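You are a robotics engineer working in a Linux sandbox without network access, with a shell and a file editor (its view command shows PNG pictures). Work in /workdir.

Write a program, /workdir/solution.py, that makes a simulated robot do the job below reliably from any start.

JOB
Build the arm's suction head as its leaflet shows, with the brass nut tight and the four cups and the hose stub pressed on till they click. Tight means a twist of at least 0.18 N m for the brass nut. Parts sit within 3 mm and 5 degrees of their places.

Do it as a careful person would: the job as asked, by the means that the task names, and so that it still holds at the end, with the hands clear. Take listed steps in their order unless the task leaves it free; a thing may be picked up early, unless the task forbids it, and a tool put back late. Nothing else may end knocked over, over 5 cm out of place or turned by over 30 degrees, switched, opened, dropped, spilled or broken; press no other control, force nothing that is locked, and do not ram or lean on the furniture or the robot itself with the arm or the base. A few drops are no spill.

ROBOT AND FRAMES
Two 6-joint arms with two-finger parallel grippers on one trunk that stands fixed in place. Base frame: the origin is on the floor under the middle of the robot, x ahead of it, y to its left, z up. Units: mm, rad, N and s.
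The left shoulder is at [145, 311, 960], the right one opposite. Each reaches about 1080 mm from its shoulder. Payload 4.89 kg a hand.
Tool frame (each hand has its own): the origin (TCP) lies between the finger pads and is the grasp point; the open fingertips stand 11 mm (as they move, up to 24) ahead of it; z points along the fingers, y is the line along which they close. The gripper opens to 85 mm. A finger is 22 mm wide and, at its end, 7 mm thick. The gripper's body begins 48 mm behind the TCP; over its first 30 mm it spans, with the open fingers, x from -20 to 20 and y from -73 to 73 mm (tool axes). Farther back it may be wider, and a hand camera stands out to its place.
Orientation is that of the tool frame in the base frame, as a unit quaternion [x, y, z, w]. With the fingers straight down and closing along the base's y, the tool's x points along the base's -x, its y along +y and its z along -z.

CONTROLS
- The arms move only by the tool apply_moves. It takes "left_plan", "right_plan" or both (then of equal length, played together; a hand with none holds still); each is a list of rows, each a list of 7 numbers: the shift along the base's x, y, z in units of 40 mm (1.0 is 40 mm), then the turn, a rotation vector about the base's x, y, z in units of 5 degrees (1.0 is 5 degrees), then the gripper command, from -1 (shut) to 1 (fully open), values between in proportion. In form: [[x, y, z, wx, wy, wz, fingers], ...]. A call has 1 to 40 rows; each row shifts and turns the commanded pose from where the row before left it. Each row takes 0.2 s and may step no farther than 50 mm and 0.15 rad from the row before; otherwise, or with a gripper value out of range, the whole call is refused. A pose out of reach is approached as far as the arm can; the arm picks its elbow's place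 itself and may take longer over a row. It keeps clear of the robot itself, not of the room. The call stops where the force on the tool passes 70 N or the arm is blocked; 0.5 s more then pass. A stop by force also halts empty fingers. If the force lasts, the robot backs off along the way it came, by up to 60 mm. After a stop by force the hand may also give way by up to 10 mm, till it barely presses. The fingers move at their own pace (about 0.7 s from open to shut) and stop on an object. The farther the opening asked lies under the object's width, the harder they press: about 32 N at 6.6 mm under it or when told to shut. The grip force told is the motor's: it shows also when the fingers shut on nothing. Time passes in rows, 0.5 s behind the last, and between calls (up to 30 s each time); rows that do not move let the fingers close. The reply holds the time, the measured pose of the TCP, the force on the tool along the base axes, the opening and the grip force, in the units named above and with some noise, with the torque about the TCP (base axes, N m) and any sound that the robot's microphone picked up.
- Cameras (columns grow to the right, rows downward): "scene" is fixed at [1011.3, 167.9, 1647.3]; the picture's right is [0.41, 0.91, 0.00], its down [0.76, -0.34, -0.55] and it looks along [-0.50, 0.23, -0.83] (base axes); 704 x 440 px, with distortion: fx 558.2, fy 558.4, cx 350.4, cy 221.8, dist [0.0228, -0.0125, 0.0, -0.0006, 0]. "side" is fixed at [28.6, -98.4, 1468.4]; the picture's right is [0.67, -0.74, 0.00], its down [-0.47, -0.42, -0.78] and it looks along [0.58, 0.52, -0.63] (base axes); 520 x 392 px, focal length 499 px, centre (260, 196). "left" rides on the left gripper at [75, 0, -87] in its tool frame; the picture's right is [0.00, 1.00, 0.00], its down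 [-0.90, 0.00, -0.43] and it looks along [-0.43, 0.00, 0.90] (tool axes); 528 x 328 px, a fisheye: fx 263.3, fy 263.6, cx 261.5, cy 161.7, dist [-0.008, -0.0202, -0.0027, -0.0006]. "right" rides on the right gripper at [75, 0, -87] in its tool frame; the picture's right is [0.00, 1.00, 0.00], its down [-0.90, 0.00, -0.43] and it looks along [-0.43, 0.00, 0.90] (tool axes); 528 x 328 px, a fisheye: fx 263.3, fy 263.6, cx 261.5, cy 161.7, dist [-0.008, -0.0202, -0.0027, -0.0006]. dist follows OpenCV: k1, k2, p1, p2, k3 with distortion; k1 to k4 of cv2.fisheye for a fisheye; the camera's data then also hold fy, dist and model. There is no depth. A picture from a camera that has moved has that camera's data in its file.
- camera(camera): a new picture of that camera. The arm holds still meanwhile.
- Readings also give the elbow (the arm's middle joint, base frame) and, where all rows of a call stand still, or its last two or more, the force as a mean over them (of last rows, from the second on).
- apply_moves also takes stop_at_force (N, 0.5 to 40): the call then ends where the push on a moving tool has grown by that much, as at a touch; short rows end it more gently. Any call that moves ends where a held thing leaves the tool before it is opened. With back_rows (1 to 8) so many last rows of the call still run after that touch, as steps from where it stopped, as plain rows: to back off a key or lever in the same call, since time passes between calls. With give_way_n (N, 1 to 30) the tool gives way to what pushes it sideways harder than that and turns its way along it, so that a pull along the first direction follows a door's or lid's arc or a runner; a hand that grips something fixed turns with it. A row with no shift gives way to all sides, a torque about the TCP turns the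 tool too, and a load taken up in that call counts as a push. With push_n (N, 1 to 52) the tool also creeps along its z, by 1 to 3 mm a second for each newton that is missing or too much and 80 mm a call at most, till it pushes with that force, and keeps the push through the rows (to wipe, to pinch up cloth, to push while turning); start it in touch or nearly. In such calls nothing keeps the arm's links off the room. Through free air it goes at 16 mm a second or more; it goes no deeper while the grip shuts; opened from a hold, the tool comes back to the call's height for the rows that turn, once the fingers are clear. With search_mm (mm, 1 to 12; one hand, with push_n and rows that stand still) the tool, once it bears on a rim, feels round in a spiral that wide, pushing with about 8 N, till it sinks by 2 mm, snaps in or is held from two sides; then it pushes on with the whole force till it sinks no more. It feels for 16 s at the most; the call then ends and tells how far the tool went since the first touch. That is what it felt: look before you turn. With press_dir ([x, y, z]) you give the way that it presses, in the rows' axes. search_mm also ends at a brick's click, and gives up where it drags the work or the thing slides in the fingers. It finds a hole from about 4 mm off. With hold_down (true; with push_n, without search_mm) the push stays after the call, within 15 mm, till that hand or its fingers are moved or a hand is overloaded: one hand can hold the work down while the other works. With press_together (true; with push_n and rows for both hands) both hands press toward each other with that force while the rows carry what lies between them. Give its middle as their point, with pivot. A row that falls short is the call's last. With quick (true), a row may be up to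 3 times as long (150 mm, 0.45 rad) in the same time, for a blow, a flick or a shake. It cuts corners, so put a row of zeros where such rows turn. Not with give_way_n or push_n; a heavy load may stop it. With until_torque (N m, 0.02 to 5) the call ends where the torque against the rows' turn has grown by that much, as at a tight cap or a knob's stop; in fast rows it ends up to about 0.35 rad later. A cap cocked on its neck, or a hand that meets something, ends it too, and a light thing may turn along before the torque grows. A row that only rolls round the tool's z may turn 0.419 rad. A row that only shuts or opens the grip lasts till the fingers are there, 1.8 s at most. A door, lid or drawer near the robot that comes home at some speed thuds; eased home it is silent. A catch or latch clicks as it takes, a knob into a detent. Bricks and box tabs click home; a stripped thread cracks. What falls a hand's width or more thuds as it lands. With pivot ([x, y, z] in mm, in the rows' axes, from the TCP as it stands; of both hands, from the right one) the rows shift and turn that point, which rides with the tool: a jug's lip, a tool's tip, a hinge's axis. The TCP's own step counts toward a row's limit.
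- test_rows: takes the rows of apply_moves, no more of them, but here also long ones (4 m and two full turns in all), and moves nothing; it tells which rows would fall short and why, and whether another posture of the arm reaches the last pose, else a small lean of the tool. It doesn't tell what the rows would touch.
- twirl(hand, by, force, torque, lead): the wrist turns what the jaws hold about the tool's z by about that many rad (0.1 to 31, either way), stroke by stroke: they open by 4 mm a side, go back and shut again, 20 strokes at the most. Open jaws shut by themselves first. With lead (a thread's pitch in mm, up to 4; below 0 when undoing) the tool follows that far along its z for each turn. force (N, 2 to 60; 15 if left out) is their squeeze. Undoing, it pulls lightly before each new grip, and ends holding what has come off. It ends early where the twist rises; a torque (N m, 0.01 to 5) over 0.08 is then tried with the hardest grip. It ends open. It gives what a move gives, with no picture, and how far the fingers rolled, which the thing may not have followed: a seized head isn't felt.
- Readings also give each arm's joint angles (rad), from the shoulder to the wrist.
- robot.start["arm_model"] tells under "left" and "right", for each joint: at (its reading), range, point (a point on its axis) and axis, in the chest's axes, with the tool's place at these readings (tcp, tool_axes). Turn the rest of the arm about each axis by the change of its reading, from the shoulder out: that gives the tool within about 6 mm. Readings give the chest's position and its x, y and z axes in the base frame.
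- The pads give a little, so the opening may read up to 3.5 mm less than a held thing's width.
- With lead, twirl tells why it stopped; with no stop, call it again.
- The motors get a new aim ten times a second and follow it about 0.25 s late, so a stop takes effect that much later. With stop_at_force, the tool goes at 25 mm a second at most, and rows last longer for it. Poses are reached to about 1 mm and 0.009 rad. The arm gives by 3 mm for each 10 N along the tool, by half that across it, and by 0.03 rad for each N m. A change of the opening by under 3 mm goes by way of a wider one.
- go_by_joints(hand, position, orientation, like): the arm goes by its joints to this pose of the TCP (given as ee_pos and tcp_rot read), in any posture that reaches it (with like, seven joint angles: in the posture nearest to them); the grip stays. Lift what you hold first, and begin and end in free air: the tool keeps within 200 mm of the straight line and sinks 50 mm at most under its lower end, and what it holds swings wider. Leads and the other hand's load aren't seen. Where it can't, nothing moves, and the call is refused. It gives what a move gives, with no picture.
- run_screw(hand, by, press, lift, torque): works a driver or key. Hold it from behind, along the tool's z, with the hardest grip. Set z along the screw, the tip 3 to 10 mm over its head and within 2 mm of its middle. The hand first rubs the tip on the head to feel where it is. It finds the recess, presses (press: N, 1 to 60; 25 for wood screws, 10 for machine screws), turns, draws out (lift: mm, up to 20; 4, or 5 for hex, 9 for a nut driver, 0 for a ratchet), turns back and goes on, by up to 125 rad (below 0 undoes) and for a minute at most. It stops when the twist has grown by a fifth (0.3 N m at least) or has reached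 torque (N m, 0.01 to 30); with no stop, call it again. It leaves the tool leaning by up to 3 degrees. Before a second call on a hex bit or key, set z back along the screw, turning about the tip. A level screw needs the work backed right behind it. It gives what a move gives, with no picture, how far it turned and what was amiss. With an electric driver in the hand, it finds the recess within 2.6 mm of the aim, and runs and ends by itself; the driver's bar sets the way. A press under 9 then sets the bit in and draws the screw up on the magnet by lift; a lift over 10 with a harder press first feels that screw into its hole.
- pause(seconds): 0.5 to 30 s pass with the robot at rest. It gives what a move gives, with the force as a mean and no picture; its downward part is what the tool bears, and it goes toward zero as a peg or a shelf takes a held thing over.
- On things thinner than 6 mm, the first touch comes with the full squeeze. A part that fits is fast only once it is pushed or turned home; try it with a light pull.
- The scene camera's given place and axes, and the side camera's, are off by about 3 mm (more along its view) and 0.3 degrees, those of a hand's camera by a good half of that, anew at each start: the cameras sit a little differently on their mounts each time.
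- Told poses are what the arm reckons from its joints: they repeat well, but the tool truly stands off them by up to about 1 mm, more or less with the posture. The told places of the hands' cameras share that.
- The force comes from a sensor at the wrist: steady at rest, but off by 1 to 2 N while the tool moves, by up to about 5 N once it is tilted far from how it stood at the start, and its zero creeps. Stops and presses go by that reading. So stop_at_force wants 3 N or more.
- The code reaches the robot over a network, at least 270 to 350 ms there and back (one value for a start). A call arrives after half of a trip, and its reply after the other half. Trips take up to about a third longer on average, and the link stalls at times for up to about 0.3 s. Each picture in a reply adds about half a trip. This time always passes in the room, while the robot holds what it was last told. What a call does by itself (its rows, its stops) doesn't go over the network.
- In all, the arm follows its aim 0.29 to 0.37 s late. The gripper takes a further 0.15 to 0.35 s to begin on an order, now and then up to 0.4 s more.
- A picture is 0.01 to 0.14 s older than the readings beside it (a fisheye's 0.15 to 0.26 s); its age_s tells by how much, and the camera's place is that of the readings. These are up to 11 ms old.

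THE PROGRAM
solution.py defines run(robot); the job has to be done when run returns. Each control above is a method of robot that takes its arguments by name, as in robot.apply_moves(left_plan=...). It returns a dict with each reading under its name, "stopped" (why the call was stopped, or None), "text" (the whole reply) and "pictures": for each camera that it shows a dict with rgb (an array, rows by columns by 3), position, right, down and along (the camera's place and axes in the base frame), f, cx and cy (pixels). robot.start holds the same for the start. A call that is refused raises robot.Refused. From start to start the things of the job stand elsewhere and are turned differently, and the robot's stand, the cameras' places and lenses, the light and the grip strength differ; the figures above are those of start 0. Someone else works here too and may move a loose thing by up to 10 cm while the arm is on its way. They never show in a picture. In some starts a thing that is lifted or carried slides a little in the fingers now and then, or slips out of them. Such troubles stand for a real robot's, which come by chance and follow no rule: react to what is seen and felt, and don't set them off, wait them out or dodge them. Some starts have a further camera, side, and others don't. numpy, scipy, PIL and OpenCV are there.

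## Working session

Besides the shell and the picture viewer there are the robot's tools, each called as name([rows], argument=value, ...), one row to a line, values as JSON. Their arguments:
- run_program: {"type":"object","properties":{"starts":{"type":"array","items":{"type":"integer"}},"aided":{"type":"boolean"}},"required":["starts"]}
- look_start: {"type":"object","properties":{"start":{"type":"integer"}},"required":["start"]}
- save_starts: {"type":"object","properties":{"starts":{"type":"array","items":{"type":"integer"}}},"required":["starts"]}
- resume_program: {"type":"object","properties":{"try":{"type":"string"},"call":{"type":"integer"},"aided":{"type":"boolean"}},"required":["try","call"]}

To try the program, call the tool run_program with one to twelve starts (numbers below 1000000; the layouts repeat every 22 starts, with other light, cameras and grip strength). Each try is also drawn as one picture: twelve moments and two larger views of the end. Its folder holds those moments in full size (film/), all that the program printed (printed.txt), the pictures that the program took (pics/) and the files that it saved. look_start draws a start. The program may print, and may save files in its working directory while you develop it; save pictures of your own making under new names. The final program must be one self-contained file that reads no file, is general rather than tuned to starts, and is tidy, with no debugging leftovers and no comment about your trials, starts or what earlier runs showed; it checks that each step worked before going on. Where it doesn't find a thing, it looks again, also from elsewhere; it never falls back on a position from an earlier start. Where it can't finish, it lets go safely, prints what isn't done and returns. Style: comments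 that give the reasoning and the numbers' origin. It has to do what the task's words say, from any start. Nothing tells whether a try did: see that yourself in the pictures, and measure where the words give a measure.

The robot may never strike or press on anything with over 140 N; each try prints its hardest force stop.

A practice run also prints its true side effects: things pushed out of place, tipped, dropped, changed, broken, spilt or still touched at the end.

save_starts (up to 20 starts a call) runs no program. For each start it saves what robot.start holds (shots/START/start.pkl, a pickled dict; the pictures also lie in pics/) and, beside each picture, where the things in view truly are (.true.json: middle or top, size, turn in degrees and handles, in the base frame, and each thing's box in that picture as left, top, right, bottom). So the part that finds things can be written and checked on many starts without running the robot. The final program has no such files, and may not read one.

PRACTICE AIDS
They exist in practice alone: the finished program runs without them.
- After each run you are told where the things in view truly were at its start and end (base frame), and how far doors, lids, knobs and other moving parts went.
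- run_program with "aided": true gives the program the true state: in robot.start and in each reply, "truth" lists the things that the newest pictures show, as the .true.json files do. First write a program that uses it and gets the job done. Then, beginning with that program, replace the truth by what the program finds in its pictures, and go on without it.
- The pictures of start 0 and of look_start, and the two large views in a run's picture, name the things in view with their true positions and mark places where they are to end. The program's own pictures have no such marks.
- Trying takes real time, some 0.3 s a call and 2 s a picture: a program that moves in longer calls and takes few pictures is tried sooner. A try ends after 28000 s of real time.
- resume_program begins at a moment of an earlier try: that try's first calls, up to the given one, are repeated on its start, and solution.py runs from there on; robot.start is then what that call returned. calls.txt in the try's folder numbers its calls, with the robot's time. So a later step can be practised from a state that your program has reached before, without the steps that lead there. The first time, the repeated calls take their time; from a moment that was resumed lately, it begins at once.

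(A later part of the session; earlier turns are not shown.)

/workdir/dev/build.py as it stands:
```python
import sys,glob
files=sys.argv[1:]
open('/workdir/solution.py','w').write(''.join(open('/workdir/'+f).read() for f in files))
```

View /workdir/dev/a.png

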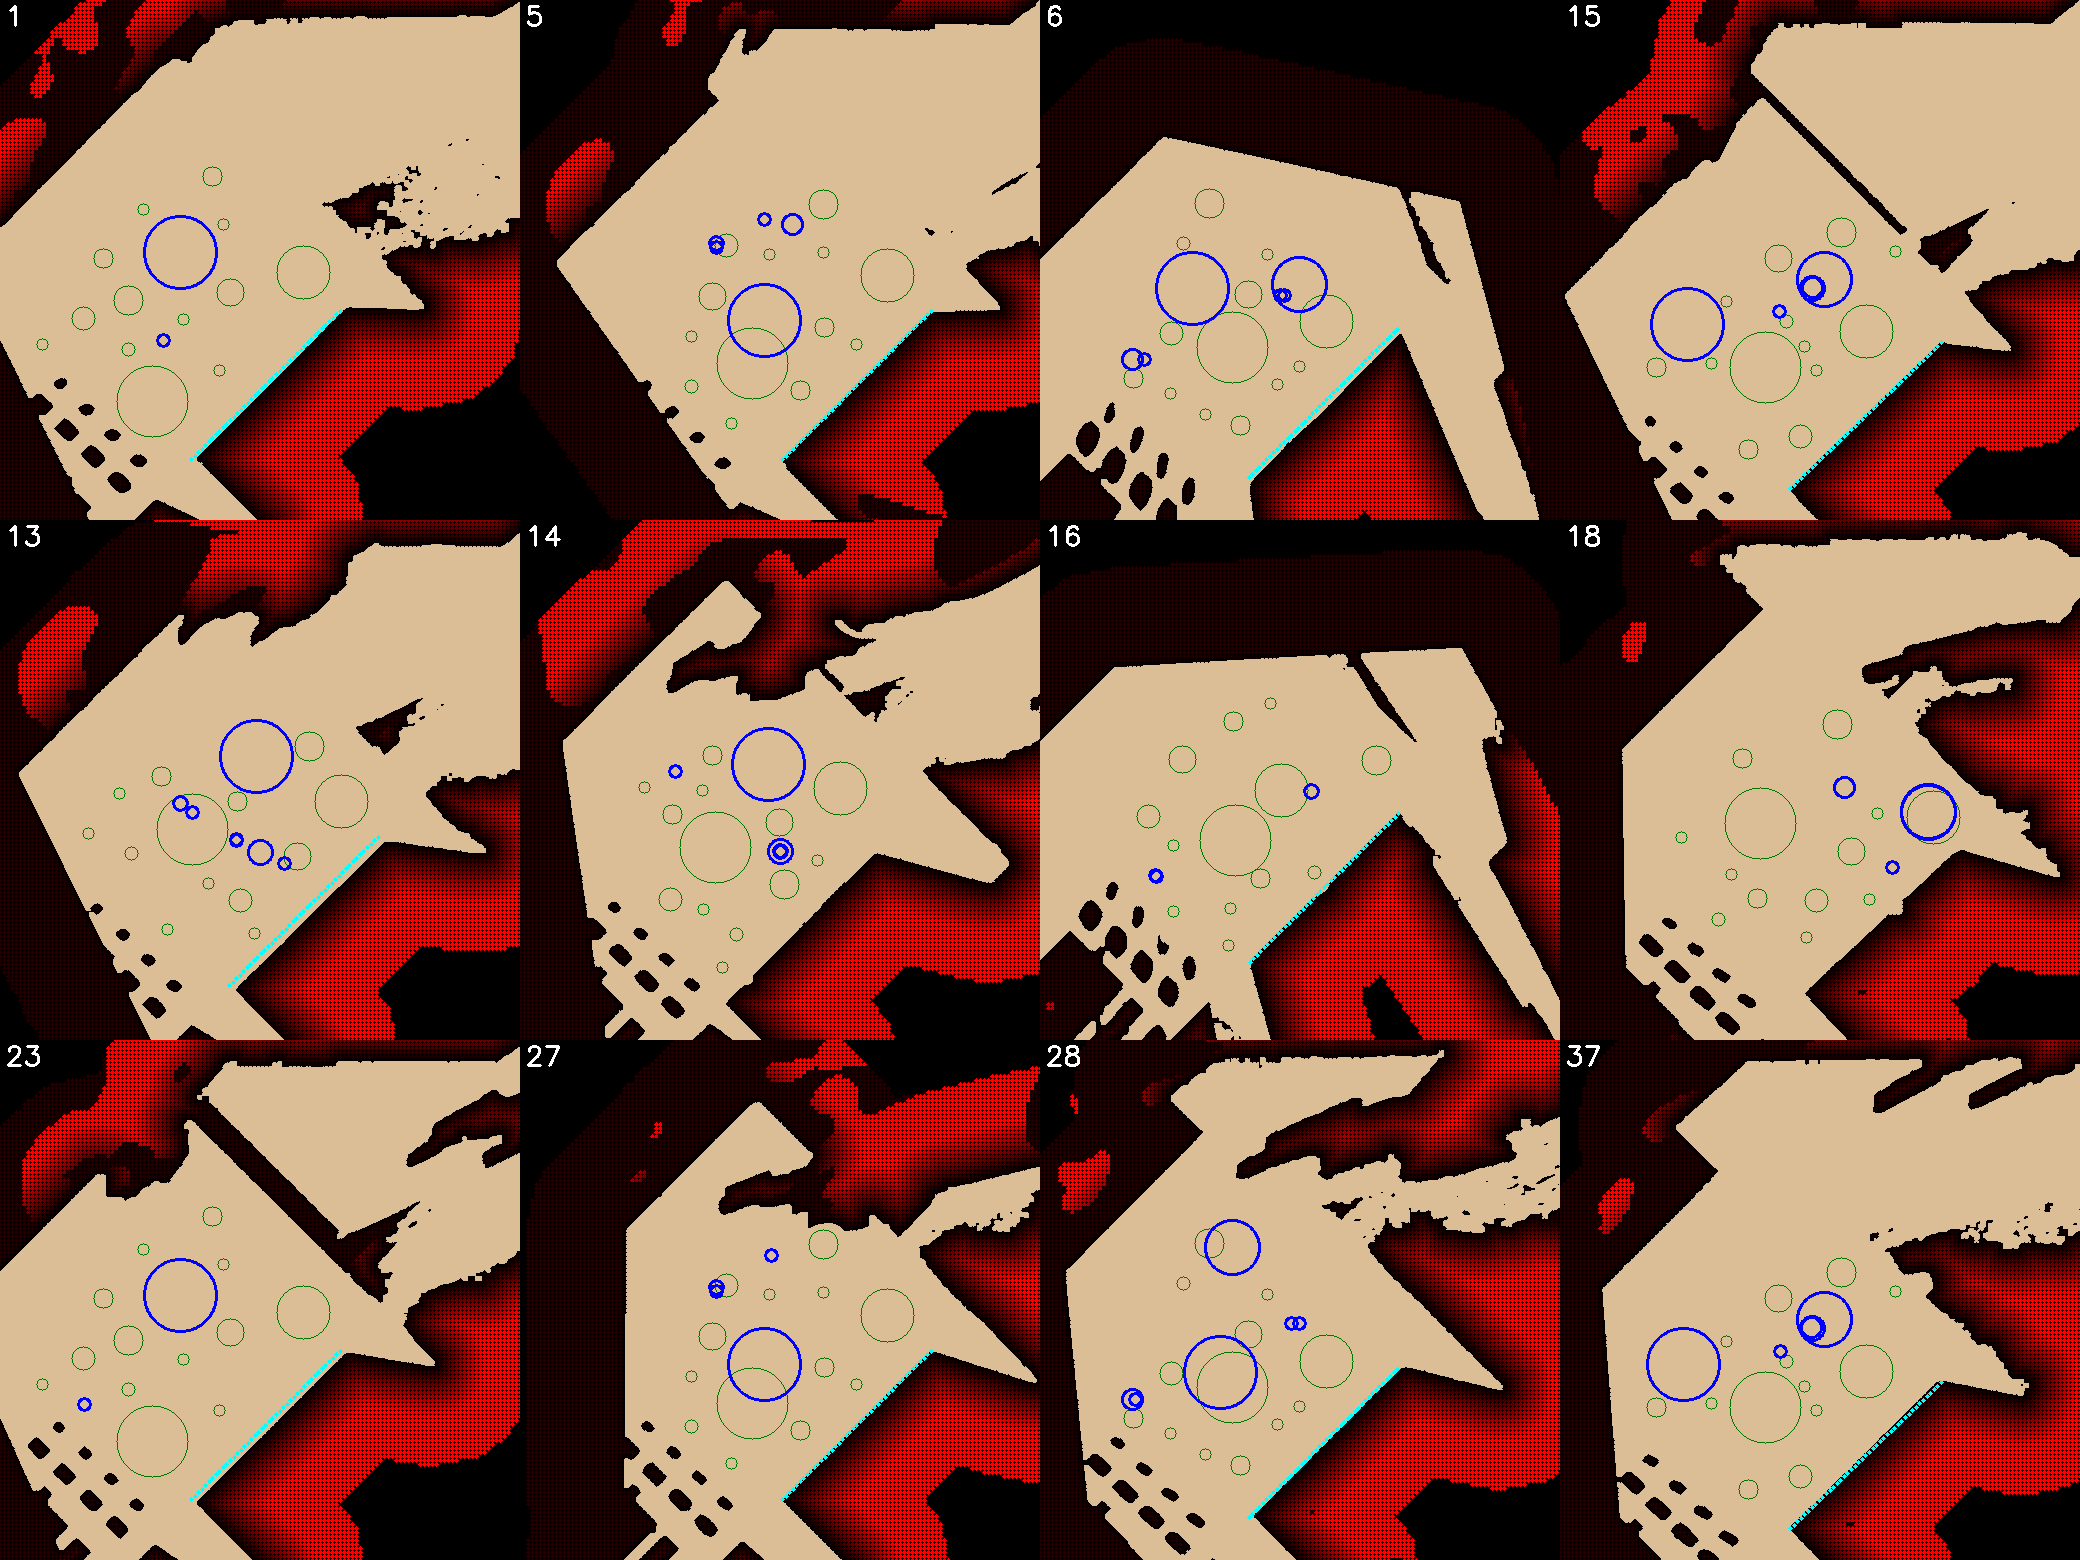

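```bash
cd /workdir; ls; wc -l src/*.py dev/*.py; cat dev/mk.sh; cat dev/debug.py
```

```text
dev
pics
runs
shots
solution.py
src
start0
  185 src/1_shapes.py
  175 src/2_fit.py
  209 src/3_find.py
  122 src/4_arm.py
  416 src/5_job.py
   14 dev/aided.py
    3 dev/build.py
   27 dev/col.py
   17 dev/dbg.py
   43 dev/debug.py
   39 dev/explib.py
   30 dev/geo.py
   15 dev/hist.py
   72 dev/meas.py
   74 dev/mock.py
   18 dev/ov.py
   31 dev/plan.py
   18 dev/reach.py
   11 dev/sheet.py
   10 dev/show.py
   24 dev/slide.py
   16 dev/t1.py
   27 dev/t2.py
   10 dev/tb.py
   51 dev/test1.py
   22 dev/test2.py
   20 dev/test3.py
   21 dev/test4.py
   60 dev/test5.py
   28 dev/tfind.py
   29 dev/tlib.py
   19 dev/tlib2.py
   15 dev/truth.py
 1871 total
cd /workdir; python dev/build.py src/1_shapes.py src/2_fit.py src/3_find.py src/4_arm.py src/5_job.py dev/debug.py "$@"; python -m pyflakes solution.py 2>/dev/null | head


import pickle, traceback
SHOTS, CALLS, LOG = [], [0], []
def note(*a):
    LOG.append('    ' + ' '.join(str(round(float(x), 2) if isinstance(x, (float, np.floating)) else x) for x in a))
_print = print
def print(*a):
    note('PRINT', *a); _print(*a)
Fit.__repr__ = lambda self: (f'{self.pose.p.round(2)} yaw {np.degrees(self.pose.yaw):.1f} tilt {np.degrees(self.pose.tilt):.1f} share {self.share:.2f}/{self.count}')
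class Spy:
    def __init__(self, robot):
        self.robot, self.start, self.Refused = robot, robot.start, robot.Refused
    def apply_moves(self, **k):
        r = self.robot.apply_moves(**k); CALLS[0] += 1
        n = 'left' if 'left_plan' in k else 'right'
        extra = ' '.join(l.split('; the commanded')[0][:200] for l in r['text'].split('\n') if not l.startswith(('left', 'right', 'chest', 't:', 'truth')))
        o = {a: b for a, b in k.items() if 'plan' not in a}
        y = np.degrees(Pose(R=Rotation.from_quat(r[n + '_tcp_rot']).as_matrix()).yaw)
        LOG.append(f"#{CALLS[0]} t={r['t']:.0f} {n[0]} n={len(k[n + '_plan'])} {o or ''} p={r[n + '_ee_pos']} y={y:.0f} F={r[n + '_contact_force']} T={r[n+'_ft_torque'][2]} w={r[n + '_width']} {extra}")
        return r
    def camera(self, camera):
        r = self.robot.camera(camera=camera); CALLS[0] += 1
        arm = {a.name: a for a in (JOB[0].builder, JOB[0].helper)}.get(camera)
        T = r.get('truth') or []
        T = T['things'] if isinstance(T, dict) else T
        SHOTS.append(dict(r['pictures'][camera], tag=f'#{CALLS[0]}', cam=camera, width=arm and arm.opening, mount=arm.mount if arm else np.zeros(6), truth=T))
        near = [f"{o['name']} {o['centre']} {o['yaw']}" for o in T if arm and np.hypot(*(np.array(o['centre']) - arm.told.p)[:2]) < 32 and JOB[0].load and o['name'] == JOB[0].load.part.name]
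        LOG.append(f'#{CALLS[0]} shot {len(SHOTS) - 1} {camera} {near or ""}')
        return r
JOB = []
_init = Job.__init__
def init(self, robot):
    JOB.append(self); _init(self, robot)
Job.__init__ = init
_run = run
def run(robot):
    try:
        _run(Spy(robot))
    except Exception:
        LOG.append(traceback.format_exc()); _print(LOG[-1])
    open('log.txt', 'w').write('\n'.join(LOG) + '\n')
    pickle.dump(SHOTS, open('shots.pkl', 'wb'))
```

```bash
cd /workdir; cat src/1_shapes.py src/2_fit.py
```

```text
import cv2
import numpy as np
from scipy.spatial.transform import Rotation

UP = np.array([0.0, 0.0, 1.0])
BENCH = 740.0


class Trouble(Exception):
    """A step did not work out."""


def spin(vector):
    return Rotation.from_rotvec(vector).as_matrix()


def wrap(angle, period=2 * np.pi):
    return (angle + period / 2) % period - period / 2


def flat(angle):
    return np.array([np.cos(angle), np.sin(angle), 0.0])


class Pose:
    """A rigid placement: origin p and axes R (as columns)."""

    def __init__(self, p=(0, 0, 0), R=np.eye(3)):
        self.p, self.R = np.array(p, float), np.array(R, float)

    @staticmethod
    def upright(x, y, z=BENCH, yaw=0.0):
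        return Pose((x, y, z), spin(yaw * UP))

    def __matmul__(self, other):
        return Pose(self.out(other.p), self.R @ other.R)

    def inverse(self):
        return Pose(-self.p @ self.R, self.R.T)

    def out(self, points):
        return np.asarray(points) @ self.R.T + self.p

    def into(self, points):
        return (np.asarray(points) - self.p) @ self.R

    def shifted(self, shift):
        return Pose(self.p + shift, self.R)

    def nudged(self, step):
        """Shifted by step[:3] and turned about its own origin by step[3:], both in the outer axes."""
        return Pose(self.p + step[:3], spin(step[3:]) @ self.R)

    @property
    def yaw(self):
        return np.arctan2(self.R[1, 0], self.R[0, 0])

    @property
    def tilt(self):
        return np.arccos(np.clip(self.R[2, 2], -1, 1))


def tube(radius, z0, z1, bore=0.0, at=(0, 0)):
    return np.array([*at, (z0 + z1) / 2]), np.array([radius, radius, (z1 - z0) / 2]), bore


def box(x0, x1, y0, y1, z0, z1):
    lo, hi = np.array([x0, y0, z0], float), np.array([x1, y1, z1], float)
    return (lo + hi) / 2, abs(hi - lo) / 2, None


def edge(points, sides, face, crease, tone):
    """Rows of: point, normal of the wall, face (+1 top, -1 bottom), crease, tone."""
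    return np.column_stack([points, sides, np.tile([face, crease, tone], (len(points), 1))])


def rim(radius, z, face=1, crease=True, tone=0, at=(0, 0)):
    """A circular edge; a negative radius makes it the mouth of a bore."""
    count = int(np.clip(4 * abs(radius), 14, 72))
    ring = np.array([flat(a) for a in np.linspace(0, 2 * np.pi, count, endpoint=False)])
    return edge(np.array([*at, z]) + abs(radius) * ring, np.sign(radius) * ring, face, crease, tone)


def outline(x0, x1, y0, y1, z, face=1, crease=True, tone=0):
    """The four edges of a level rectangle."""
    corners = np.array([[x0, y0, z], [x1, y0, z], [x1, y1, z], [x0, y1, z]], float)
    rows = []
    for a, b in zip(corners, np.roll(corners, -1, axis=0)):
        length = np.linalg.norm(b - a)
        points = a + np.outer(np.arange(2, length - 1, 2.5), (b - a) / length)
        rows.append(edge(points, np.tile(np.cross(b - a, UP) / length, (len(points), 1)), face, crease, tone))
    return np.vstack(rows)


class Shape:
    """Solids, which tell what hides or touches what, and the edges that show in a picture."""

    def __init__(self, solids, edges=()):
        self.solids = solids
        self.edges = np.vstack([np.zeros((0, 9)), *edges])
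        beside = self.edges[:, :3] + 0.5 * self.edges[:, 3:6] - 0.5 * np.outer(self.edges[:, 6], UP)
        self.edges = self.edges[self.distance(beside) > 0]
        self.height = max(middle[2] + half[2] for middle, half, _ in solids)

    def distance(self, points):
        """About how far points (own frame) lie outside the shape; below zero inside."""
        nearest = np.full(points.shape[:-1], np.inf)
        for middle, half, bore in self.solids:
            d = abs(points - middle)
            if bore is None:
                across = np.maximum(d[..., 0] - half[0], d[..., 1] - half[1])
            else:
                radius = np.hypot(d[..., 0], d[..., 1])
                across = np.maximum(radius - half[0], bore - radius) if bore else radius - half[0]
            nearest = np.minimum(nearest, np.maximum(across, d[..., 2] - half[2]))
        return nearest


class Part(Shape):
    def __init__(self, name, solids, edges, paint, width, tips, aside=0.0, mouth=94.0, seat=0.0, fold=0):
        super().__init__(solids, edges)
        self.name, self.paint, self.width, self.tips, self.aside = name, paint, width, tips, aside
        self.mouth, self.seat, self.fold = mouth, seat, fold
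        grid = np.mgrid[-75:76:3, -75:76:3, self.height:0:-4].reshape(3, -1).T
        self.skin = grid[abs(self.distance(grid) + 1) <= 2]
        self.radius = np.hypot(*self.skin[:, :2].T).max()


SPIGOT = (58.0, 0.0)
PINS = [43.0 * flat(k * np.pi / 2)[:2] for k in range(4)]
BOLTS = [37.0 * flat((k + 0.5) * np.pi / 2)[:2] for k in range(4)]

BODY = Part('head body',
            [tube(45, 0, 9.5), box(40, 72, -14, 14, 0, 9.5), tube(28, 0, 30, 22), tube(24.5, 0, 37, 22),
             tube(3.9, 0, 94), tube(6, 0, 20, at=SPIGOT)],
            [rim(44.9, 9.1, crease=False, tone=-1), rim(44.8, 0.8, -1, False, -1),
             outline(40, 72, -14, 14, 9.1, 1, False, -1),
             rim(6, 19.6, tone=1, at=SPIGOT), *[rim(3.25, 11.7, tone=1, at=bolt) for bolt in BOLTS]],
            {5: 'black', 25: 'black'}, width=8, tips=45, fold=1)
STUB = Part('hose stub', [tube(13, 0, 14, 6.2), tube(10, 0, 49, 7)],
            [rim(10.05, 49.2), rim(-7.05, 49.2, tone=1), rim(12.8, 0, -1, False, -1)],
            {6: 'black', 42: 'grey'}, width=20, tips=27, mouth=20, seat=10)
IMPELLER = Part('impeller', [tube(20, 0, 14, 4.2), tube(8, 0, 28, 4.2)],
                [rim(7.95, 28), rim(-4.1, 28.2, tone=1)],
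                {5: 'yellow', 22: 'yellow'}, width=16, tips=17, seat=10, fold=8)
SEAL = Part('seal ring', [tube(29.2, 0, 8, 25)],
            [rim(29.15, 7.7), rim(-25, 7.2), rim(29.2, 0, -1, False)],
            {4: 'orange'}, width=4.2, tips=2.5, aside=26.9, mouth=37, seat=30)
FILTER = Part('pleated filter', [tube(20, 0, 24, 4.2)],
              [rim(19.85, 24.1), rim(-4.2, 23.6, tone=1), rim(19.8, 0.3, -1, False, -1)],
              {5: 'grey', 22: 'grey'}, width=40, tips=8, seat=38)
COVER = Part('filter cover', [tube(28, 0, 28, 4.2)],
             [rim(27.9, 27.9), rim(-4.1, 28, tone=1), rim(27.85, 0, -1, False)],
             {5: 'grey', 26: 'grey'}, width=56, tips=8, seat=38)
CROSS = Part('nozzle cross',
             [box(-53, 53, -9, 9, 0, 8), box(-9, 9, -53, 53, 0, 8), tube(17, 0, 8, 4.2), tube(12, 0, 19.6, 4.2),
              *[tube(3, 0, 17, at=pin) for pin in PINS]],
             [rim(11.9, 19.6), rim(-4.1, 19.6, tone=1), rim(17, 8),
              outline(-53, 53, -9, 9, 8), outline(-9, 9, -53, 53, 8)],
             {5: 'grey'}, width=24, tips=10, seat=66, fold=4)
LIGHT = Part('light ring', [tube(25, 0, 10.6, 12.3)],
             [rim(24.85, 10.6), rim(-12.3, 10.6), rim(24.9, 0.3, -1, False)],
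             {5: 'blue'}, width=50, tips=2, mouth=86, seat=74, fold=12)
NUT = Part('brass nut', [tube(14, 0, 14, 4.2)],
           [rim(14.05, 14.1), rim(-4.2, 14.1, tone=1), rim(13.85, 0, -1, False)],
           {5: 'yellow', 13: 'yellow'}, width=28, tips=6, seat=86)
CUP = Part('suction cup', [tube(9.4, 0, 26, 2.8), tube(11, 26, 29, 9)],
           [rim(11, 28.9), rim(-2.8, 25, tone=1), rim(9.35, 0, -1, False, -1)],
           {5: 'teal', 22: 'teal'}, width=19, tips=9, mouth=83, seat=74)


def tip_reach(opening):
    """How far the fingertips stand ahead of the TCP: felt on the bench at these openings."""
    return np.interp(opening, [0, 20, 28, 40, 50, 59, 70, 85], [24.2, 24.3, 23.9, 22.8, 21.1, 19.3, 16.6, 11])


def hand_shape(opening, *more):
    """The gripper in the tool frame, with more solids if given."""
    y, tip = opening / 2, tip_reach(opening)
    solids = [box(-20, 20, -73, 73, -78, -48), tube(42, -240, -78), *more]
    for side in (-1, 1):
        solids += [box(-11, 11, side * y, side * (y + 7.5), tip - 22, tip),
                   box(-14, 14, side * y, side * (y + 16), tip - 40, tip - 22),
                   box(-20, 20, side * y, side * min(y + 42, 73), -48, tip - 40)]
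    return Shape(solids)


# ---------------------------------------------------------------- seeing

class View:
    """A picture and the camera that took it. mount is the error of the camera's told pose."""

    def __init__(self, picture, mount=np.zeros(6)):
        self.lens = picture
        self.rgb = picture['rgb'].astype(np.float32)
        u, _, vt = np.linalg.svd(np.column_stack([picture[k] for k in ('right', 'down', 'along')]))
        self.told = Pose(picture['position'], u @ vt)
        self.mount = mount
        self.hidden_by = []

    def camera(self, mount=None):
        return self.told @ Pose().nudged(self.mount if mount is None else mount)

    def project(self, points, mount=None):
        lens = self.lens
        x, y, z = np.moveaxis(self.camera(mount).into(points), -1, 0)
        k = np.append(lens.get('dist', []), np.zeros(5))
        if lens.get('model') == 'fisheye':
            r = np.hypot(x, y) + 1e-9
            t = np.minimum(np.arctan2(r, z), 1.4)
            scale = t * np.polyval([k[3], k[2], k[1], k[0], 1], t * t) / r
            x, y = x * scale, y * scale
        else:
            x, y = x / np.maximum(z, 1), y / np.maximum(z, 1)
            r2 = np.minimum(x * x + y * y, 1.5)
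            scale = np.polyval([k[4], k[1], k[0], 1], r2)
            x, y = (x * scale + 2 * k[2] * x * y + k[3] * (r2 + 2 * x * x),
                    y * scale + 2 * k[3] * x * y + k[2] * (r2 + 2 * y * y))
        return np.stack([lens['f'] * x + lens['cx'], lens.get('fy', lens['f']) * y + lens['cy']], -1)

    def in_frame(self, pixels, margin=3):
        size = np.array(self.rgb.shape[1::-1])
        return np.all((pixels > margin) & (pixels < size - 1 - margin), axis=-1)

    def sees(self, points, shapes, margin):
        """Which points have a free line of sight past shapes, a list of (shape, pose)."""
        sight = self.camera().p - points
        sight /= np.linalg.norm(sight, axis=1, keepdims=True)
        steps = np.r_[1:20:1.5, 20:110:3]
        marched = points[:, None] + steps[None, :, None] * sight[:, None]
        free = np.ones(len(points), bool)
        for shape, pose in shapes:
            free &= np.all(shape.distance(pose.into(marched)) > np.minimum(margin, 0.1 * steps - 0.3), axis=1)
        return free


def visible_edges(view, shape, pose, others):
    """The rows of shape.edges that should show as an edge in this view."""
    rows = shape.edges
    points = pose.out(rows[:, :3])
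    sight = pose.into(view.camera().p) - rows[:, :3]
    sight /= np.linalg.norm(sight, axis=1, keepdims=True)
    wall, face = np.sum(sight * rows[:, 3:6], axis=1), sight[:, 2] * rows[:, 6]
    shows = np.where(face > 0, (rows[:, 7] > 0) | (wall < 0), wall > 0.15) & view.in_frame(view.project(points))
    rows, points = rows[shows], points[shows]
    return rows[view.sees(points, [(shape, pose)], 0.3) & view.sees(points, others + view.hidden_by, 1.2)]


class Trace:
    """How strong an edge the picture has at each offset across each expected edge point."""
    STEP = 0.25

    def __init__(self, view, rows, pose, reach):
        self.view, self.points = view, rows[:, :3]
        self.pixels = view.project(pose.out(self.points))
        along = view.project(pose.out(self.points + 0.1 * np.cross(UP, rows[:, 3:6]))) - self.pixels
        along /= np.linalg.norm(along, axis=1, keepdims=True)
        self.normals = along[:, ::-1] * [1, -1]
        outward = view.project(pose.out(self.points + 0.1 * rows[:, 3:6])) - self.pixels
        self.normals *= np.sign(np.sum(outward * self.normals, axis=1))[:, None]
        offsets = np.arange(-reach - 3, reach + 3.01, self.STEP)
        line = self.pixels[:, None] + offsets[None, :, None] * self.normals[:, None]
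        profile = 0
        for aside in (-1, 0, 1):
            at = (line + aside * along[:, None]).astype(np.float32)
            profile = profile + cv2.remap(view.rgb, at[..., 0], at[..., 1], cv2.INTER_CUBIC,
                                          borderMode=cv2.BORDER_REPLICATE) / 3
        drop = profile[:, :-8] - profile[:, 8:]
        self.offsets = offsets[4:-4]
        self.strength = np.linalg.norm(drop, axis=2) * (drop.sum(axis=2) * rows[:, 8:9] >= 0)

    def support(self, shifts):
        """Summed edge evidence if the whole outline lay shifted by so many pixels."""
        index = np.rint((self.normals @ shifts.T - self.offsets[0]) / self.STEP).astype(int)
        found = np.take_along_axis(self.strength, np.clip(index, 0, len(self.offsets) - 1), axis=1)
        return np.sum(found / (found + 25), axis=0)

    def peaks(self, reach):
        """Sub-pixel place of the strongest edge near each point, and whether there is one."""
        s = self.strength
        crest = (s >= np.roll(s, 1, axis=1)) & (s >= np.roll(s, -1, axis=1)) & (abs(self.offsets) <= reach)
        weighted = np.sqrt(s) * crest * np.exp(-0.5 * (self.offsets / reach) ** 2)
        best = np.argmax(weighted, axis=1)
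        top = s[np.arange(len(s)), best] * (weighted.max(axis=1) > 0)
        near = abs(self.offsets - self.offsets[best][:, None]) <= 1.5
        weights = np.clip(s - 0.65 * top[:, None], 0, None) * near + 1e-9 * near
        offsets = weights @ self.offsets / weights.sum(axis=1)
        return self.pixels + offsets[:, None] * self.normals, top > 9


STANDING = np.array([30, 30, 1e-3, 1e-6, 1e-6, 0.3])
MOUNT_SPREAD = np.array([1.5, 1.5, 2.5, 0.003, 0.003, 0.003])


class Fit:
    """Fits a shape's edges to pictures. spread tells how far the guess may be off (x, y, z, turns)."""

    def __init__(self, views, shape, guess, spread=STANDING, others=(), reach=4.0, calibrate=False):
        others, mount = list(others), views[0].mount
        origin = np.append(np.zeros(6), mount if calibrate else [])
        spread = np.append(spread, MOUNT_SPREAD if calibrate else [])
        state = origin.copy()
        self.pose, self.mount, self.share, self.count, self.error = guess, mount, 0.0, 0, np.full(6, np.inf)
        edges = [(view, visible_edges(view, shape, guess, others)) for view in views]
        edges = [(view, rows) for view, rows in edges if len(rows)]
        if sum(len(rows) for _, rows in edges) < 12:
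            return
        state[:2] = self.slide(*edges[0], guess, reach) * (spread[:2] > 0.1)
        for band in (3.0, 2.0, 1.5, 1.2):
            if band == 2.0:
                edges = [(view, visible_edges(view, shape, self.pose, others)) for view, _ in edges]
                edges = [(view, rows) for view, rows in edges if len(rows)]
                if not edges:
                    return
            traces = [Trace(view, rows, guess.nudged(state[:6]), band) for view, rows in edges]
            peaks = [trace.peaks(band) for trace in traces]
            found = np.concatenate([ok for _, ok in peaks])

            def misses(s):
                pose, m = guess.nudged(s[:6]), s[6:] if calibrate else None
                return np.concatenate([np.sum((t.view.project(pose.out(t.points), m) - at) * t.normals, axis=1)
                                       for t, (at, _) in zip(traces, peaks)])

            small = np.tile([1e-3] * 3 + [1e-5] * 3, 2)
            miss = misses(state)
            slope = np.column_stack([(misses(state + h * e) - miss) / h for h, e in zip(small, np.eye(len(state)))])
            step = np.zeros(len(state))
            for _ in range(5):
                # Neighbouring edge points err alike, so each counts as good to about 1 px only.
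                weights = found / (1 + ((miss + slope @ step) / (0.3 * band)) ** 2)
                normal = (slope.T * weights) @ slope + np.diag(spread ** -2.0)
                step = -np.linalg.solve(normal, slope.T @ (weights * miss) + state / spread ** 2)
            state += step
            self.pose = guess.nudged(state[:6])
            if calibrate:
                self.mount = state[6:].copy()
                for view in views:
                    view.mount = self.mount
        self.count = len(found)
        self.share = np.mean(found & (abs(miss + slope @ step) < 0.7))
        self.error = np.sqrt(np.diag(np.linalg.inv(normal)))[:6]

    @property
    def good(self):
        return self.share > 0.5 and self.count >= 20

    @property
    def weight(self):
        return self.share * np.sqrt(self.count)

    @staticmethod
    def slide(view, rows, guess, reach):
        """The level shift, up to reach mm, at which the outline finds the most edge."""
        middle = guess.out(rows[:, :3].mean(axis=0))
        per_mm = view.project(middle + np.eye(3)[:2]) - view.project(middle)
        scale = np.linalg.norm(per_mm, axis=1).max()
        ticks = np.linspace(-reach, reach, 2 * int(reach * scale / 0.7) + 1)
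        shifts = np.stack(np.meshgrid(ticks, ticks), -1).reshape(-1, 2)
        support = Trace(view, rows, guess, np.ceil(1.42 * reach * scale)).support(shifts @ per_mm)
        return shifts[np.argmax(support * (1 - 0.05 * np.sum(shifts ** 2, axis=1) / reach ** 2))]
```

```bash
cd /workdir; cat src/3_find.py
```

```text
CELL = 2.0


def ramp(values, nothing, full):
    return np.clip((values - nothing) / (full - nothing), 0, 1)


def level_grid(middle, reach):
    ticks = np.arange(-reach, reach, CELL)
    return np.stack(np.meshgrid(middle[0] + ticks, middle[1] + ticks, indexing='ij'), -1)


def colours(view):
    """For each colour of the kit, and for the bench's wood, how well each pixel matches it (0 to 1)."""
    logs = np.log(cv2.GaussianBlur(view.rgb, (0, 0), 0.6) + 4)
    tones = np.dstack([logs.mean(axis=2), logs[..., 0] - logs[..., 1], logs[..., 2] - logs[..., 1]])
    counts, reds, blues = np.histogram2d(*tones[tones[..., 0] > 4][:, 1:].T, 50, [(-0.1, 0.4), (-0.55, -0.05)])
    counts = cv2.GaussianBlur(counts, (0, 0), 1.5)
    i, j = np.nonzero((counts >= cv2.dilate(counts, np.ones((5, 5)))) & (counts >= 0.2 * counts.max()))
    wood = min(np.column_stack([reds[i], blues[j]]) + 0.005, key=lambda tint: tint @ [0.8, 1])
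    bare = np.float32(np.all(abs(tones[..., 1:] - wood) < 0.05, axis=2) & (tones[..., 0] > 3.8))[..., None]
    local = cv2.blur(np.dstack([tones * bare, bare]), (81, 81)) + 0.02 * np.array([4.7, *wood, 1])
    light, red, blue = np.moveaxis(tones - local[..., :3] / local[..., 3:], 2, 0)
    lit = ramp(light, -1.3, -0.9)
    return {'bench': lit * ramp(abs(red), 0.1, 0.06) * ramp(blue, 0.11, 0.07) * ramp(blue, -0.22, -0.14),
            'black': 1 - lit,
            'grey': lit * ramp(blue, 0.05, 0.12) * ramp(blue, 0.42, 0.32) * ramp(red, -0.35, -0.22) * ramp(red, 0.04, -0.02),
            'teal': ramp(red, -0.3, -0.6),
            'blue': ramp(blue, 0.3, 0.5) * ramp(red, -0.7, -0.5),
            'yellow': ramp(blue, -0.15, -0.35) * ramp(red, 0.36, 0.26),
            'orange': lit * ramp(red, 0.1, 0.28)}


def silhouettes(view, shapes):
    """The pixels that these parts cover, and a few more all round."""
    mask = np.zeros(view.rgb.shape[:2], np.uint8)
    for part, pose in shapes:
        cv2.fillConvexPoly(mask, cv2.convexHull(np.int32(view.project(pose.out(part.skin)))), 1)
    return cv2.dilate(mask, np.ones((9, 9))) > 0


class Survey:
    """A picture's colours, laid out on level planes over a square of the bench."""

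    def __init__(self, view, middle, reach, ignore=()):
        self.view, self.grid, self.lookups = view, level_grid(middle, reach), {}
        covered = silhouettes(view, ignore)
        self.colours = {name: np.where(covered, name == 'bench', match) for name, match in colours(view).items()}

    def plane(self, image, height):
        if height not in self.lookups:
            points = np.dstack([self.grid, np.full(self.grid.shape[:2], BENCH + height)])
            self.lookups[height] = np.float32(self.view.project(points))
        return cv2.remap(np.float32(image), self.lookups[height], None, cv2.INTER_LINEAR)

    def candidates(self, part, count=8):
        """What looks like the part standing on the bench, as (score, pose), the best first."""
        def mean_over(plane, mask):
            return cv2.filter2D(plane, -1, np.float32(mask / mask.sum()), borderType=cv2.BORDER_CONSTANT).clip(0)

        around = np.maximum(*[self.plane(self.colours['bench'], height) for height in (0, part.height)])
        slices = [(self.plane(self.colours[colour], height), height) for height, colour in part.paint.items()]
        patch = np.stack(np.mgrid[-40:41, -40:41, 0:1], -1)[:, :, 0] * CELL
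        best, yaws = np.zeros((2, *self.grid.shape[:2]))
        for yaw in np.arange(0, 2 * np.pi / part.fold, np.radians(7.5)) if part in (BODY, CROSS) else [0]:
            points = patch @ spin(yaw * UP)
            score = mean_over(around, abs(part.distance(points + 4 * UP) - 6) < 2)
            for plane, height in slices:
                score *= mean_over(plane, part.distance(points + height * UP) < -0.5) ** (1 / len(slices))
            yaws[score > best] = yaw
            best = np.maximum(best, score)
        found = []
        for _ in range(count):
            at = np.unravel_index(best.argmax(), best.shape)
            found.append((best[at], Pose.upright(*self.grid[at], yaw=yaws[at])))
            best[np.linalg.norm(self.grid - self.grid[at], axis=2) < part.radius + 12] = 0
        return found


def best_fit(view, part, guess, others=lambda pose: (), reach=6.0):
    """The best fit near a guess whose turn is not known. others gives what stands around a pose."""
    turns = np.arange(0, 2 * np.pi / part.fold, np.radians(6 if part is CROSS else 10)) if part in (BODY, CROSS) else [0]
    poses = [guess @ Pose.upright(0, 0, 0, turn) for turn in turns]
    fit = max((Fit([view], part, pose, others=others(pose), reach=reach) for pose in poses), key=lambda f: f.weight)
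    return Fit([view], part, fit.pose, others=others(fit.pose), reach=2)


def with_lamps(view, pose):
    """The light ring's pose, turned so that its x points at one of the twelve white lamps."""
    angles = np.linspace(0, 2 * np.pi, 144, endpoint=False)
    pixels = np.float32(view.project(pose.p + [19 * flat(a) + LIGHT.height * UP for a in angles]))
    red = cv2.remap(view.rgb[..., 0], pixels[None], None, cv2.INTER_LINEAR)[0]
    return Pose.upright(*pose.p, np.angle(red @ np.exp(12j * angles)) / 12)


class Thing:
    def __init__(self, part, pose):
        self.part, self.pose = part, pose


class Bench:
    """What is known of the bench: where it is bare, where the loose parts stand, and the head so far."""
    MIDDLE, REACH = (620, 100), 700

    def __init__(self):
        self.loose, self.mistaken = [], []
        self.body, self.fitted = None, []
        self.grid = level_grid(self.MIDDLE, self.REACH)
        self.bare, self.pale = np.zeros((2, *self.grid.shape[:2]), np.float32)
        self.safe = self.bare > 0

    def head(self, body=None):
        body = body or self.body
        return [(BODY, body)] + [(part, body @ pose) for part, pose in self.fitted] if body else []

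    def standing(self, but=None):
        return [(thing.part, thing.pose) for thing in self.loose if thing is not but] + self.head()

    def survey(self, view, wanted):
        """Finds the wanted parts in a picture of the whole bench: the surest first, one to a place."""
        survey = Survey(view, self.MIDDLE, self.REACH, self.head())
        found = [(score, part, pose) for part in set(wanted) for score, pose in survey.candidates(part)]
        wanted, self.loose = list(wanted), []
        for score, part, pose in sorted(found, key=lambda f: -f[0]):
            taken = [thing.pose.p for thing in self.loose] + [p for other, p in self.mistaken if other is part]
            if part in wanted and score > 0.35 and all(np.linalg.norm(pose.p - p) > 35 for p in taken):
                wanted.remove(part)
                self.loose.append(Thing(part, pose))

    def map(self, view):
        """Adds a picture to the map of bare wood; what is not bare in any picture counts as clutter."""
        survey = Survey(view, self.MIDDLE, self.REACH, self.standing())
        self.bare = np.maximum(self.bare, cv2.blur(survey.plane(survey.colours['bench'], 0), (3, 3)))
        self.pale = np.maximum(self.pale, cv2.blur(survey.plane(survey.colours['grey'], 0), (25, 25)))
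        _, labels, stats, _ = cv2.connectedComponentsWithStats(
            cv2.morphologyEx(np.uint8(self.bare > 0.5), cv2.MORPH_OPEN, np.ones((5, 5))))
        top = np.uint8(labels == 1 + stats[1:, cv2.CC_STAT_AREA].argmax())
        self.margin = CELL * cv2.distanceTransform(top, cv2.DIST_L2, 5)
        depth = CELL * cv2.distanceTransform(1 - top, cv2.DIST_L2, 5)
        heights = np.minimum(2.5 * depth, np.where(self.pale > 0.25, 265, 30))
        points = np.dstack([self.grid, BENCH + heights])[::4, ::4]
        self.clutter = points[(depth[::4, ::4] > 2) & (depth[::4, ::4] < 200)]

    def obstacles(self, near, but=None):
        points = np.vstack([self.clutter, *[pose.out(part.skin) for part, pose in self.standing(but)]])
        return points[np.hypot(*(points - near)[:, :2].T) < 400]

    def free_spot(self, part, near, limits):
        """A bare spot for a part near a place, within limits, a list of (arm, farthest)."""
        grid, room = self.grid[::4, ::4], self.margin[::4, ::4]
        for other, pose in self.standing():
            room = np.minimum(room, np.linalg.norm(grid - pose.p[:2], axis=2) - other.radius - 40 * (other is BODY))
        rating = np.minimum(room - part.radius, 45) - 0.06 * np.linalg.norm(grid - near[:2], axis=2)
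        rating[(room < min(part.radius + 8, 62)) | ~self.safe[::4, ::4]] = -np.inf
        for arm, farthest in limits:
            distance = np.linalg.norm(grid - arm.shoulder[:2], axis=2)
            rating[(distance > farthest) | (distance < 380)] = -np.inf
        if rating.max() == -np.inf:
            raise Trouble(f'there is no free spot for the {part.name}')
        return np.append(grid[np.unravel_index(rating.argmax(), rating.shape)], BENCH)

    def mark_safe(self):
        """Walls in shade can look like wood, so things are set down only within the patch that the kit lay on."""
        cells = [(thing.pose.p[:2] - self.grid[0, 0])[::-1] / CELL for thing in self.loose if thing.part is not STUB]
        patch = cv2.fillConvexPoly(np.uint8(self.safe), cv2.convexHull(np.int32(cells)), 1)
        self.safe = cv2.dilate(patch, np.ones((13, 13))) > 0

    def shun(self, spot):
        self.safe &= np.linalg.norm(self.grid - spot[:2], axis=2) > 50

    def recognise(self, view, thing):
        """Measures a loose part in a close picture; it may have been moved by a hand's width."""
        part, guess = thing.part, thing.pose.p
        found = Survey(view, guess, 170, self.head()).candidates(part, 4)
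        for score, pose in sorted(found, key=lambda f: np.linalg.norm(f[1].p - guess) / 300 - f[0]):
            others = [(o, p) for o, p in self.standing(thing) if np.linalg.norm(p.p - pose.p) > 25]
            fit = score > 0.3 and best_fit(view, part, pose, lambda _: others)
            note('seen', part.name, score, fit)
            if fit and fit.good:
                thing.pose = with_lamps(view, fit.pose) if part is LIGHT else fit.pose
                self.loose = [t for t in self.loose if t is thing or np.linalg.norm(t.pose.p - thing.pose.p) > 25]
                return True
        return False

    def guide(self):
        """Which part of the head shows its place best: the cross once it is on, as it hides the body."""
        return next((k for k, (part, _) in enumerate(self.head()) if part is CROSS), 0)

    def follow_head(self, view, held=()):
        """Measures the head where it was last seen."""
        shapes = self.head()
        part, pose = shapes.pop(self.guide())
        fit = Fit([view], part, pose, others=[*shapes, *held], reach=4)
        note('head', part.name, fit)
        if fit.good:
            self.body = fit.pose @ pose.inverse() @ self.body
        return fit.good

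    def find_head(self, view, held=()):
        """Measures the head when it may have been shifted or turned."""
        for _, guess in Survey(view, self.body.p, 170).candidates(BODY, 2):
            fit = best_fit(view, BODY, guess, lambda pose: [*self.head(pose)[1:], *held], reach=10)
            note('find head', guess.p, fit)
            if fit.good:
                self.body = fit.pose
                return True
        return False
```

```bash
cd /workdir; cat src/4_arm.py
```

```text
# ---------------------------------------------------------------- moving

DOWN = np.diag([1.0, -1.0, -1.0])
CAMERA = Pose((75, 0, -87.8), spin([0, -0.4456, 0]) @ spin([0, 0, np.pi / 2]))
CAMERA_CASE = box(40, 100, -26, 26, -130, -70)
STILL = np.zeros(6)


def tool(p, yaw, lean=0.0):
    """Fingers down with the camera on the side of yaw, then leant so that the camera comes on top."""
    return Pose(p, spin(yaw * UP) @ spin([0, -lean, 0]) @ DOWN)


class Arm:
    UPPER_AND_FORE, ASIDE, AHEAD, HAND = 817.0, 134.0, 100.0, 242.0
    LAST_JOINT = 2.95

    def __init__(self, robot, name):
        self.robot, self.name = robot, name
        self.side = 1 if name == 'left' else -1
        self.shoulder = np.add(robot.start['chest position'], robot.start['arm_model'][name]['point'][0])
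        self.offset, self.mount = np.zeros(3), np.zeros(6)
        self.asked, self.sunk, self.clicked = 85.0, 0.0, False
        self.read(robot.start)

    def read(self, reply):
        self.reply = reply
        self.told = Pose(reply[f'{self.name}_ee_pos'], Rotation.from_quat(reply[f'{self.name}_tcp_rot']).as_matrix())
        self.opening = reply[f'{self.name}_width']
        self.force = np.array(reply[f'{self.name}_contact_force'])
        self.twist = reply[f'{self.name}_ft_torque'][2]
        self.last_joint = reply[f'{self.name}_joint angles'][-1]
        self.clicked |= 'snap' in reply['text']

    @property
    def pose(self):
        return self.told.shifted(self.offset)

    def distance(self, p):
        return np.hypot(*(p - self.shoulder)[:2])

    def posture(self, pose):
        """For a tool pose: the bearing of the arm's plane, the last joint's angle, the length of arm
        to spare, and the middles of the wrist's three housings."""
        wrist = pose.out([0, 0, -self.HAND]) - self.shoulder
        heading = np.arctan2(wrist[1], wrist[0]) + self.side * np.arcsin(min(self.ASIDE / np.hypot(*wrist[:2]), 1))
        across = flat(heading + np.pi / 2)
        ahead = np.cross(pose.R[:, 2], across)
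        ahead /= np.linalg.norm(ahead)
        corner = wrist - self.AHEAD * ahead
        return (heading, np.arctan2(-ahead @ pose.R[:, 1], -ahead @ pose.R[:, 0]),
                self.UPPER_AND_FORE - np.hypot(corner @ flat(heading), corner[2]),
                self.shoulder + [wrist, corner, corner + self.side * self.ASIDE * across])

    def easy_yaw(self, p):
        """The tool's yaw over a place with the last joint in the middle of its range."""
        return self.posture(tool(p, 0))[0] + np.pi

    def within_reach(self, pose):
        """The pose, drawn in towards the shoulder as far as it has to be."""
        while self.posture(pose)[2] < 8:
            pose = pose.shifted(5 * (self.shoulder - pose.p) * [1, 1, 0] / self.distance(pose.p))
        return pose

    def rows(self, start, goal, step):
        """A straight way, turning in the sense that keeps the last joint off its stops."""
        turn = sum(self.posture(goal)[:2]) - sum(self.posture(start)[:2])
        turn += wrap(goal.yaw - start.yaw - turn)
        tip = Rotation.from_matrix(start.R.T @ spin(-turn * UP) @ goal.R).as_rotvec()
        count = int(np.ceil(max(np.linalg.norm(goal.p - start.p) / step,
                                np.hypot(turn, np.linalg.norm(tip)) / 0.14, 1)))
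        axes = [spin(t * turn * UP) @ start.R @ spin(t * tip) for t in np.linspace(0, 1, count + 1)]
        return [[*(goal.p - start.p) / count / 40, *Rotation.from_matrix(b @ a.T).as_rotvec(degrees=True) / 5]
                for a, b in zip(axes, axes[1:])]

    def play(self, rows, **options):
        """Runs rows, 40 to a call, and returns why they were stopped, if they were."""
        plan = [[*map(float, row), self.asked / 42.5 - 1] for row in rows]
        for first in range(0, len(plan), 40):
            self.read(self.robot.apply_moves(**{f'{self.name}_plan': plan[first:first + 40]}, **options))
            if self.reply['stopped']:
                self.sunk = 0.0
                return self.reply['stopped']
        if 'push_n' in options:
            self.sunk = 0.385 * options['push_n']
        return None

    def way(self, goals, step):
        poses = [self.pose.shifted(self.sunk * self.pose.R[:, 2]), *goals]
        self.sunk = 0.0
        return [row for a, b in zip(poses, poses[1:]) for row in self.rows(a, b, step)]

    def go(self, *goals, step=45.0, settle=0):
        """Through free air; settle adds rows of rest, so that a picture taken next is sharp and true."""
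        stopped = self.play(self.way(goals, step) + [STILL] * settle)
        if stopped:
            raise Trouble(f'the {self.name} arm was stopped ({stopped})')

    def feel(self, shift, force=6.0):
        """Moves slowly until the tool meets something, and tells whether it did."""
        return bool(self.play(self.way([self.pose.shifted(shift)], 8.0), stop_at_force=force))

    def push(self, force, **options):
        return self.play([STILL] * 3, push_n=force, **options)

    def rolling(self, by, pace=0.41):
        """Rows that turn the tool about its own z, clockwise from above."""
        count = max(int(np.ceil(abs(by) / pace)), 1)
        return [[0, 0, 0, *self.told.R[:, 2] * np.degrees(by / count) / 5]] * count

    def grip(self, opening):
        self.asked = float(np.clip(opening, 0, 85))
        self.play([STILL] * 2)

    def look(self):
        view = View(self.robot.camera(camera=self.name)['pictures'][self.name], self.mount)
        view.tool = view.told @ CAMERA.inverse()
        view.hidden_by = [(hand_shape(self.opening), view.tool)]
        self.offset = view.tool.p - self.told.p
        return view
```

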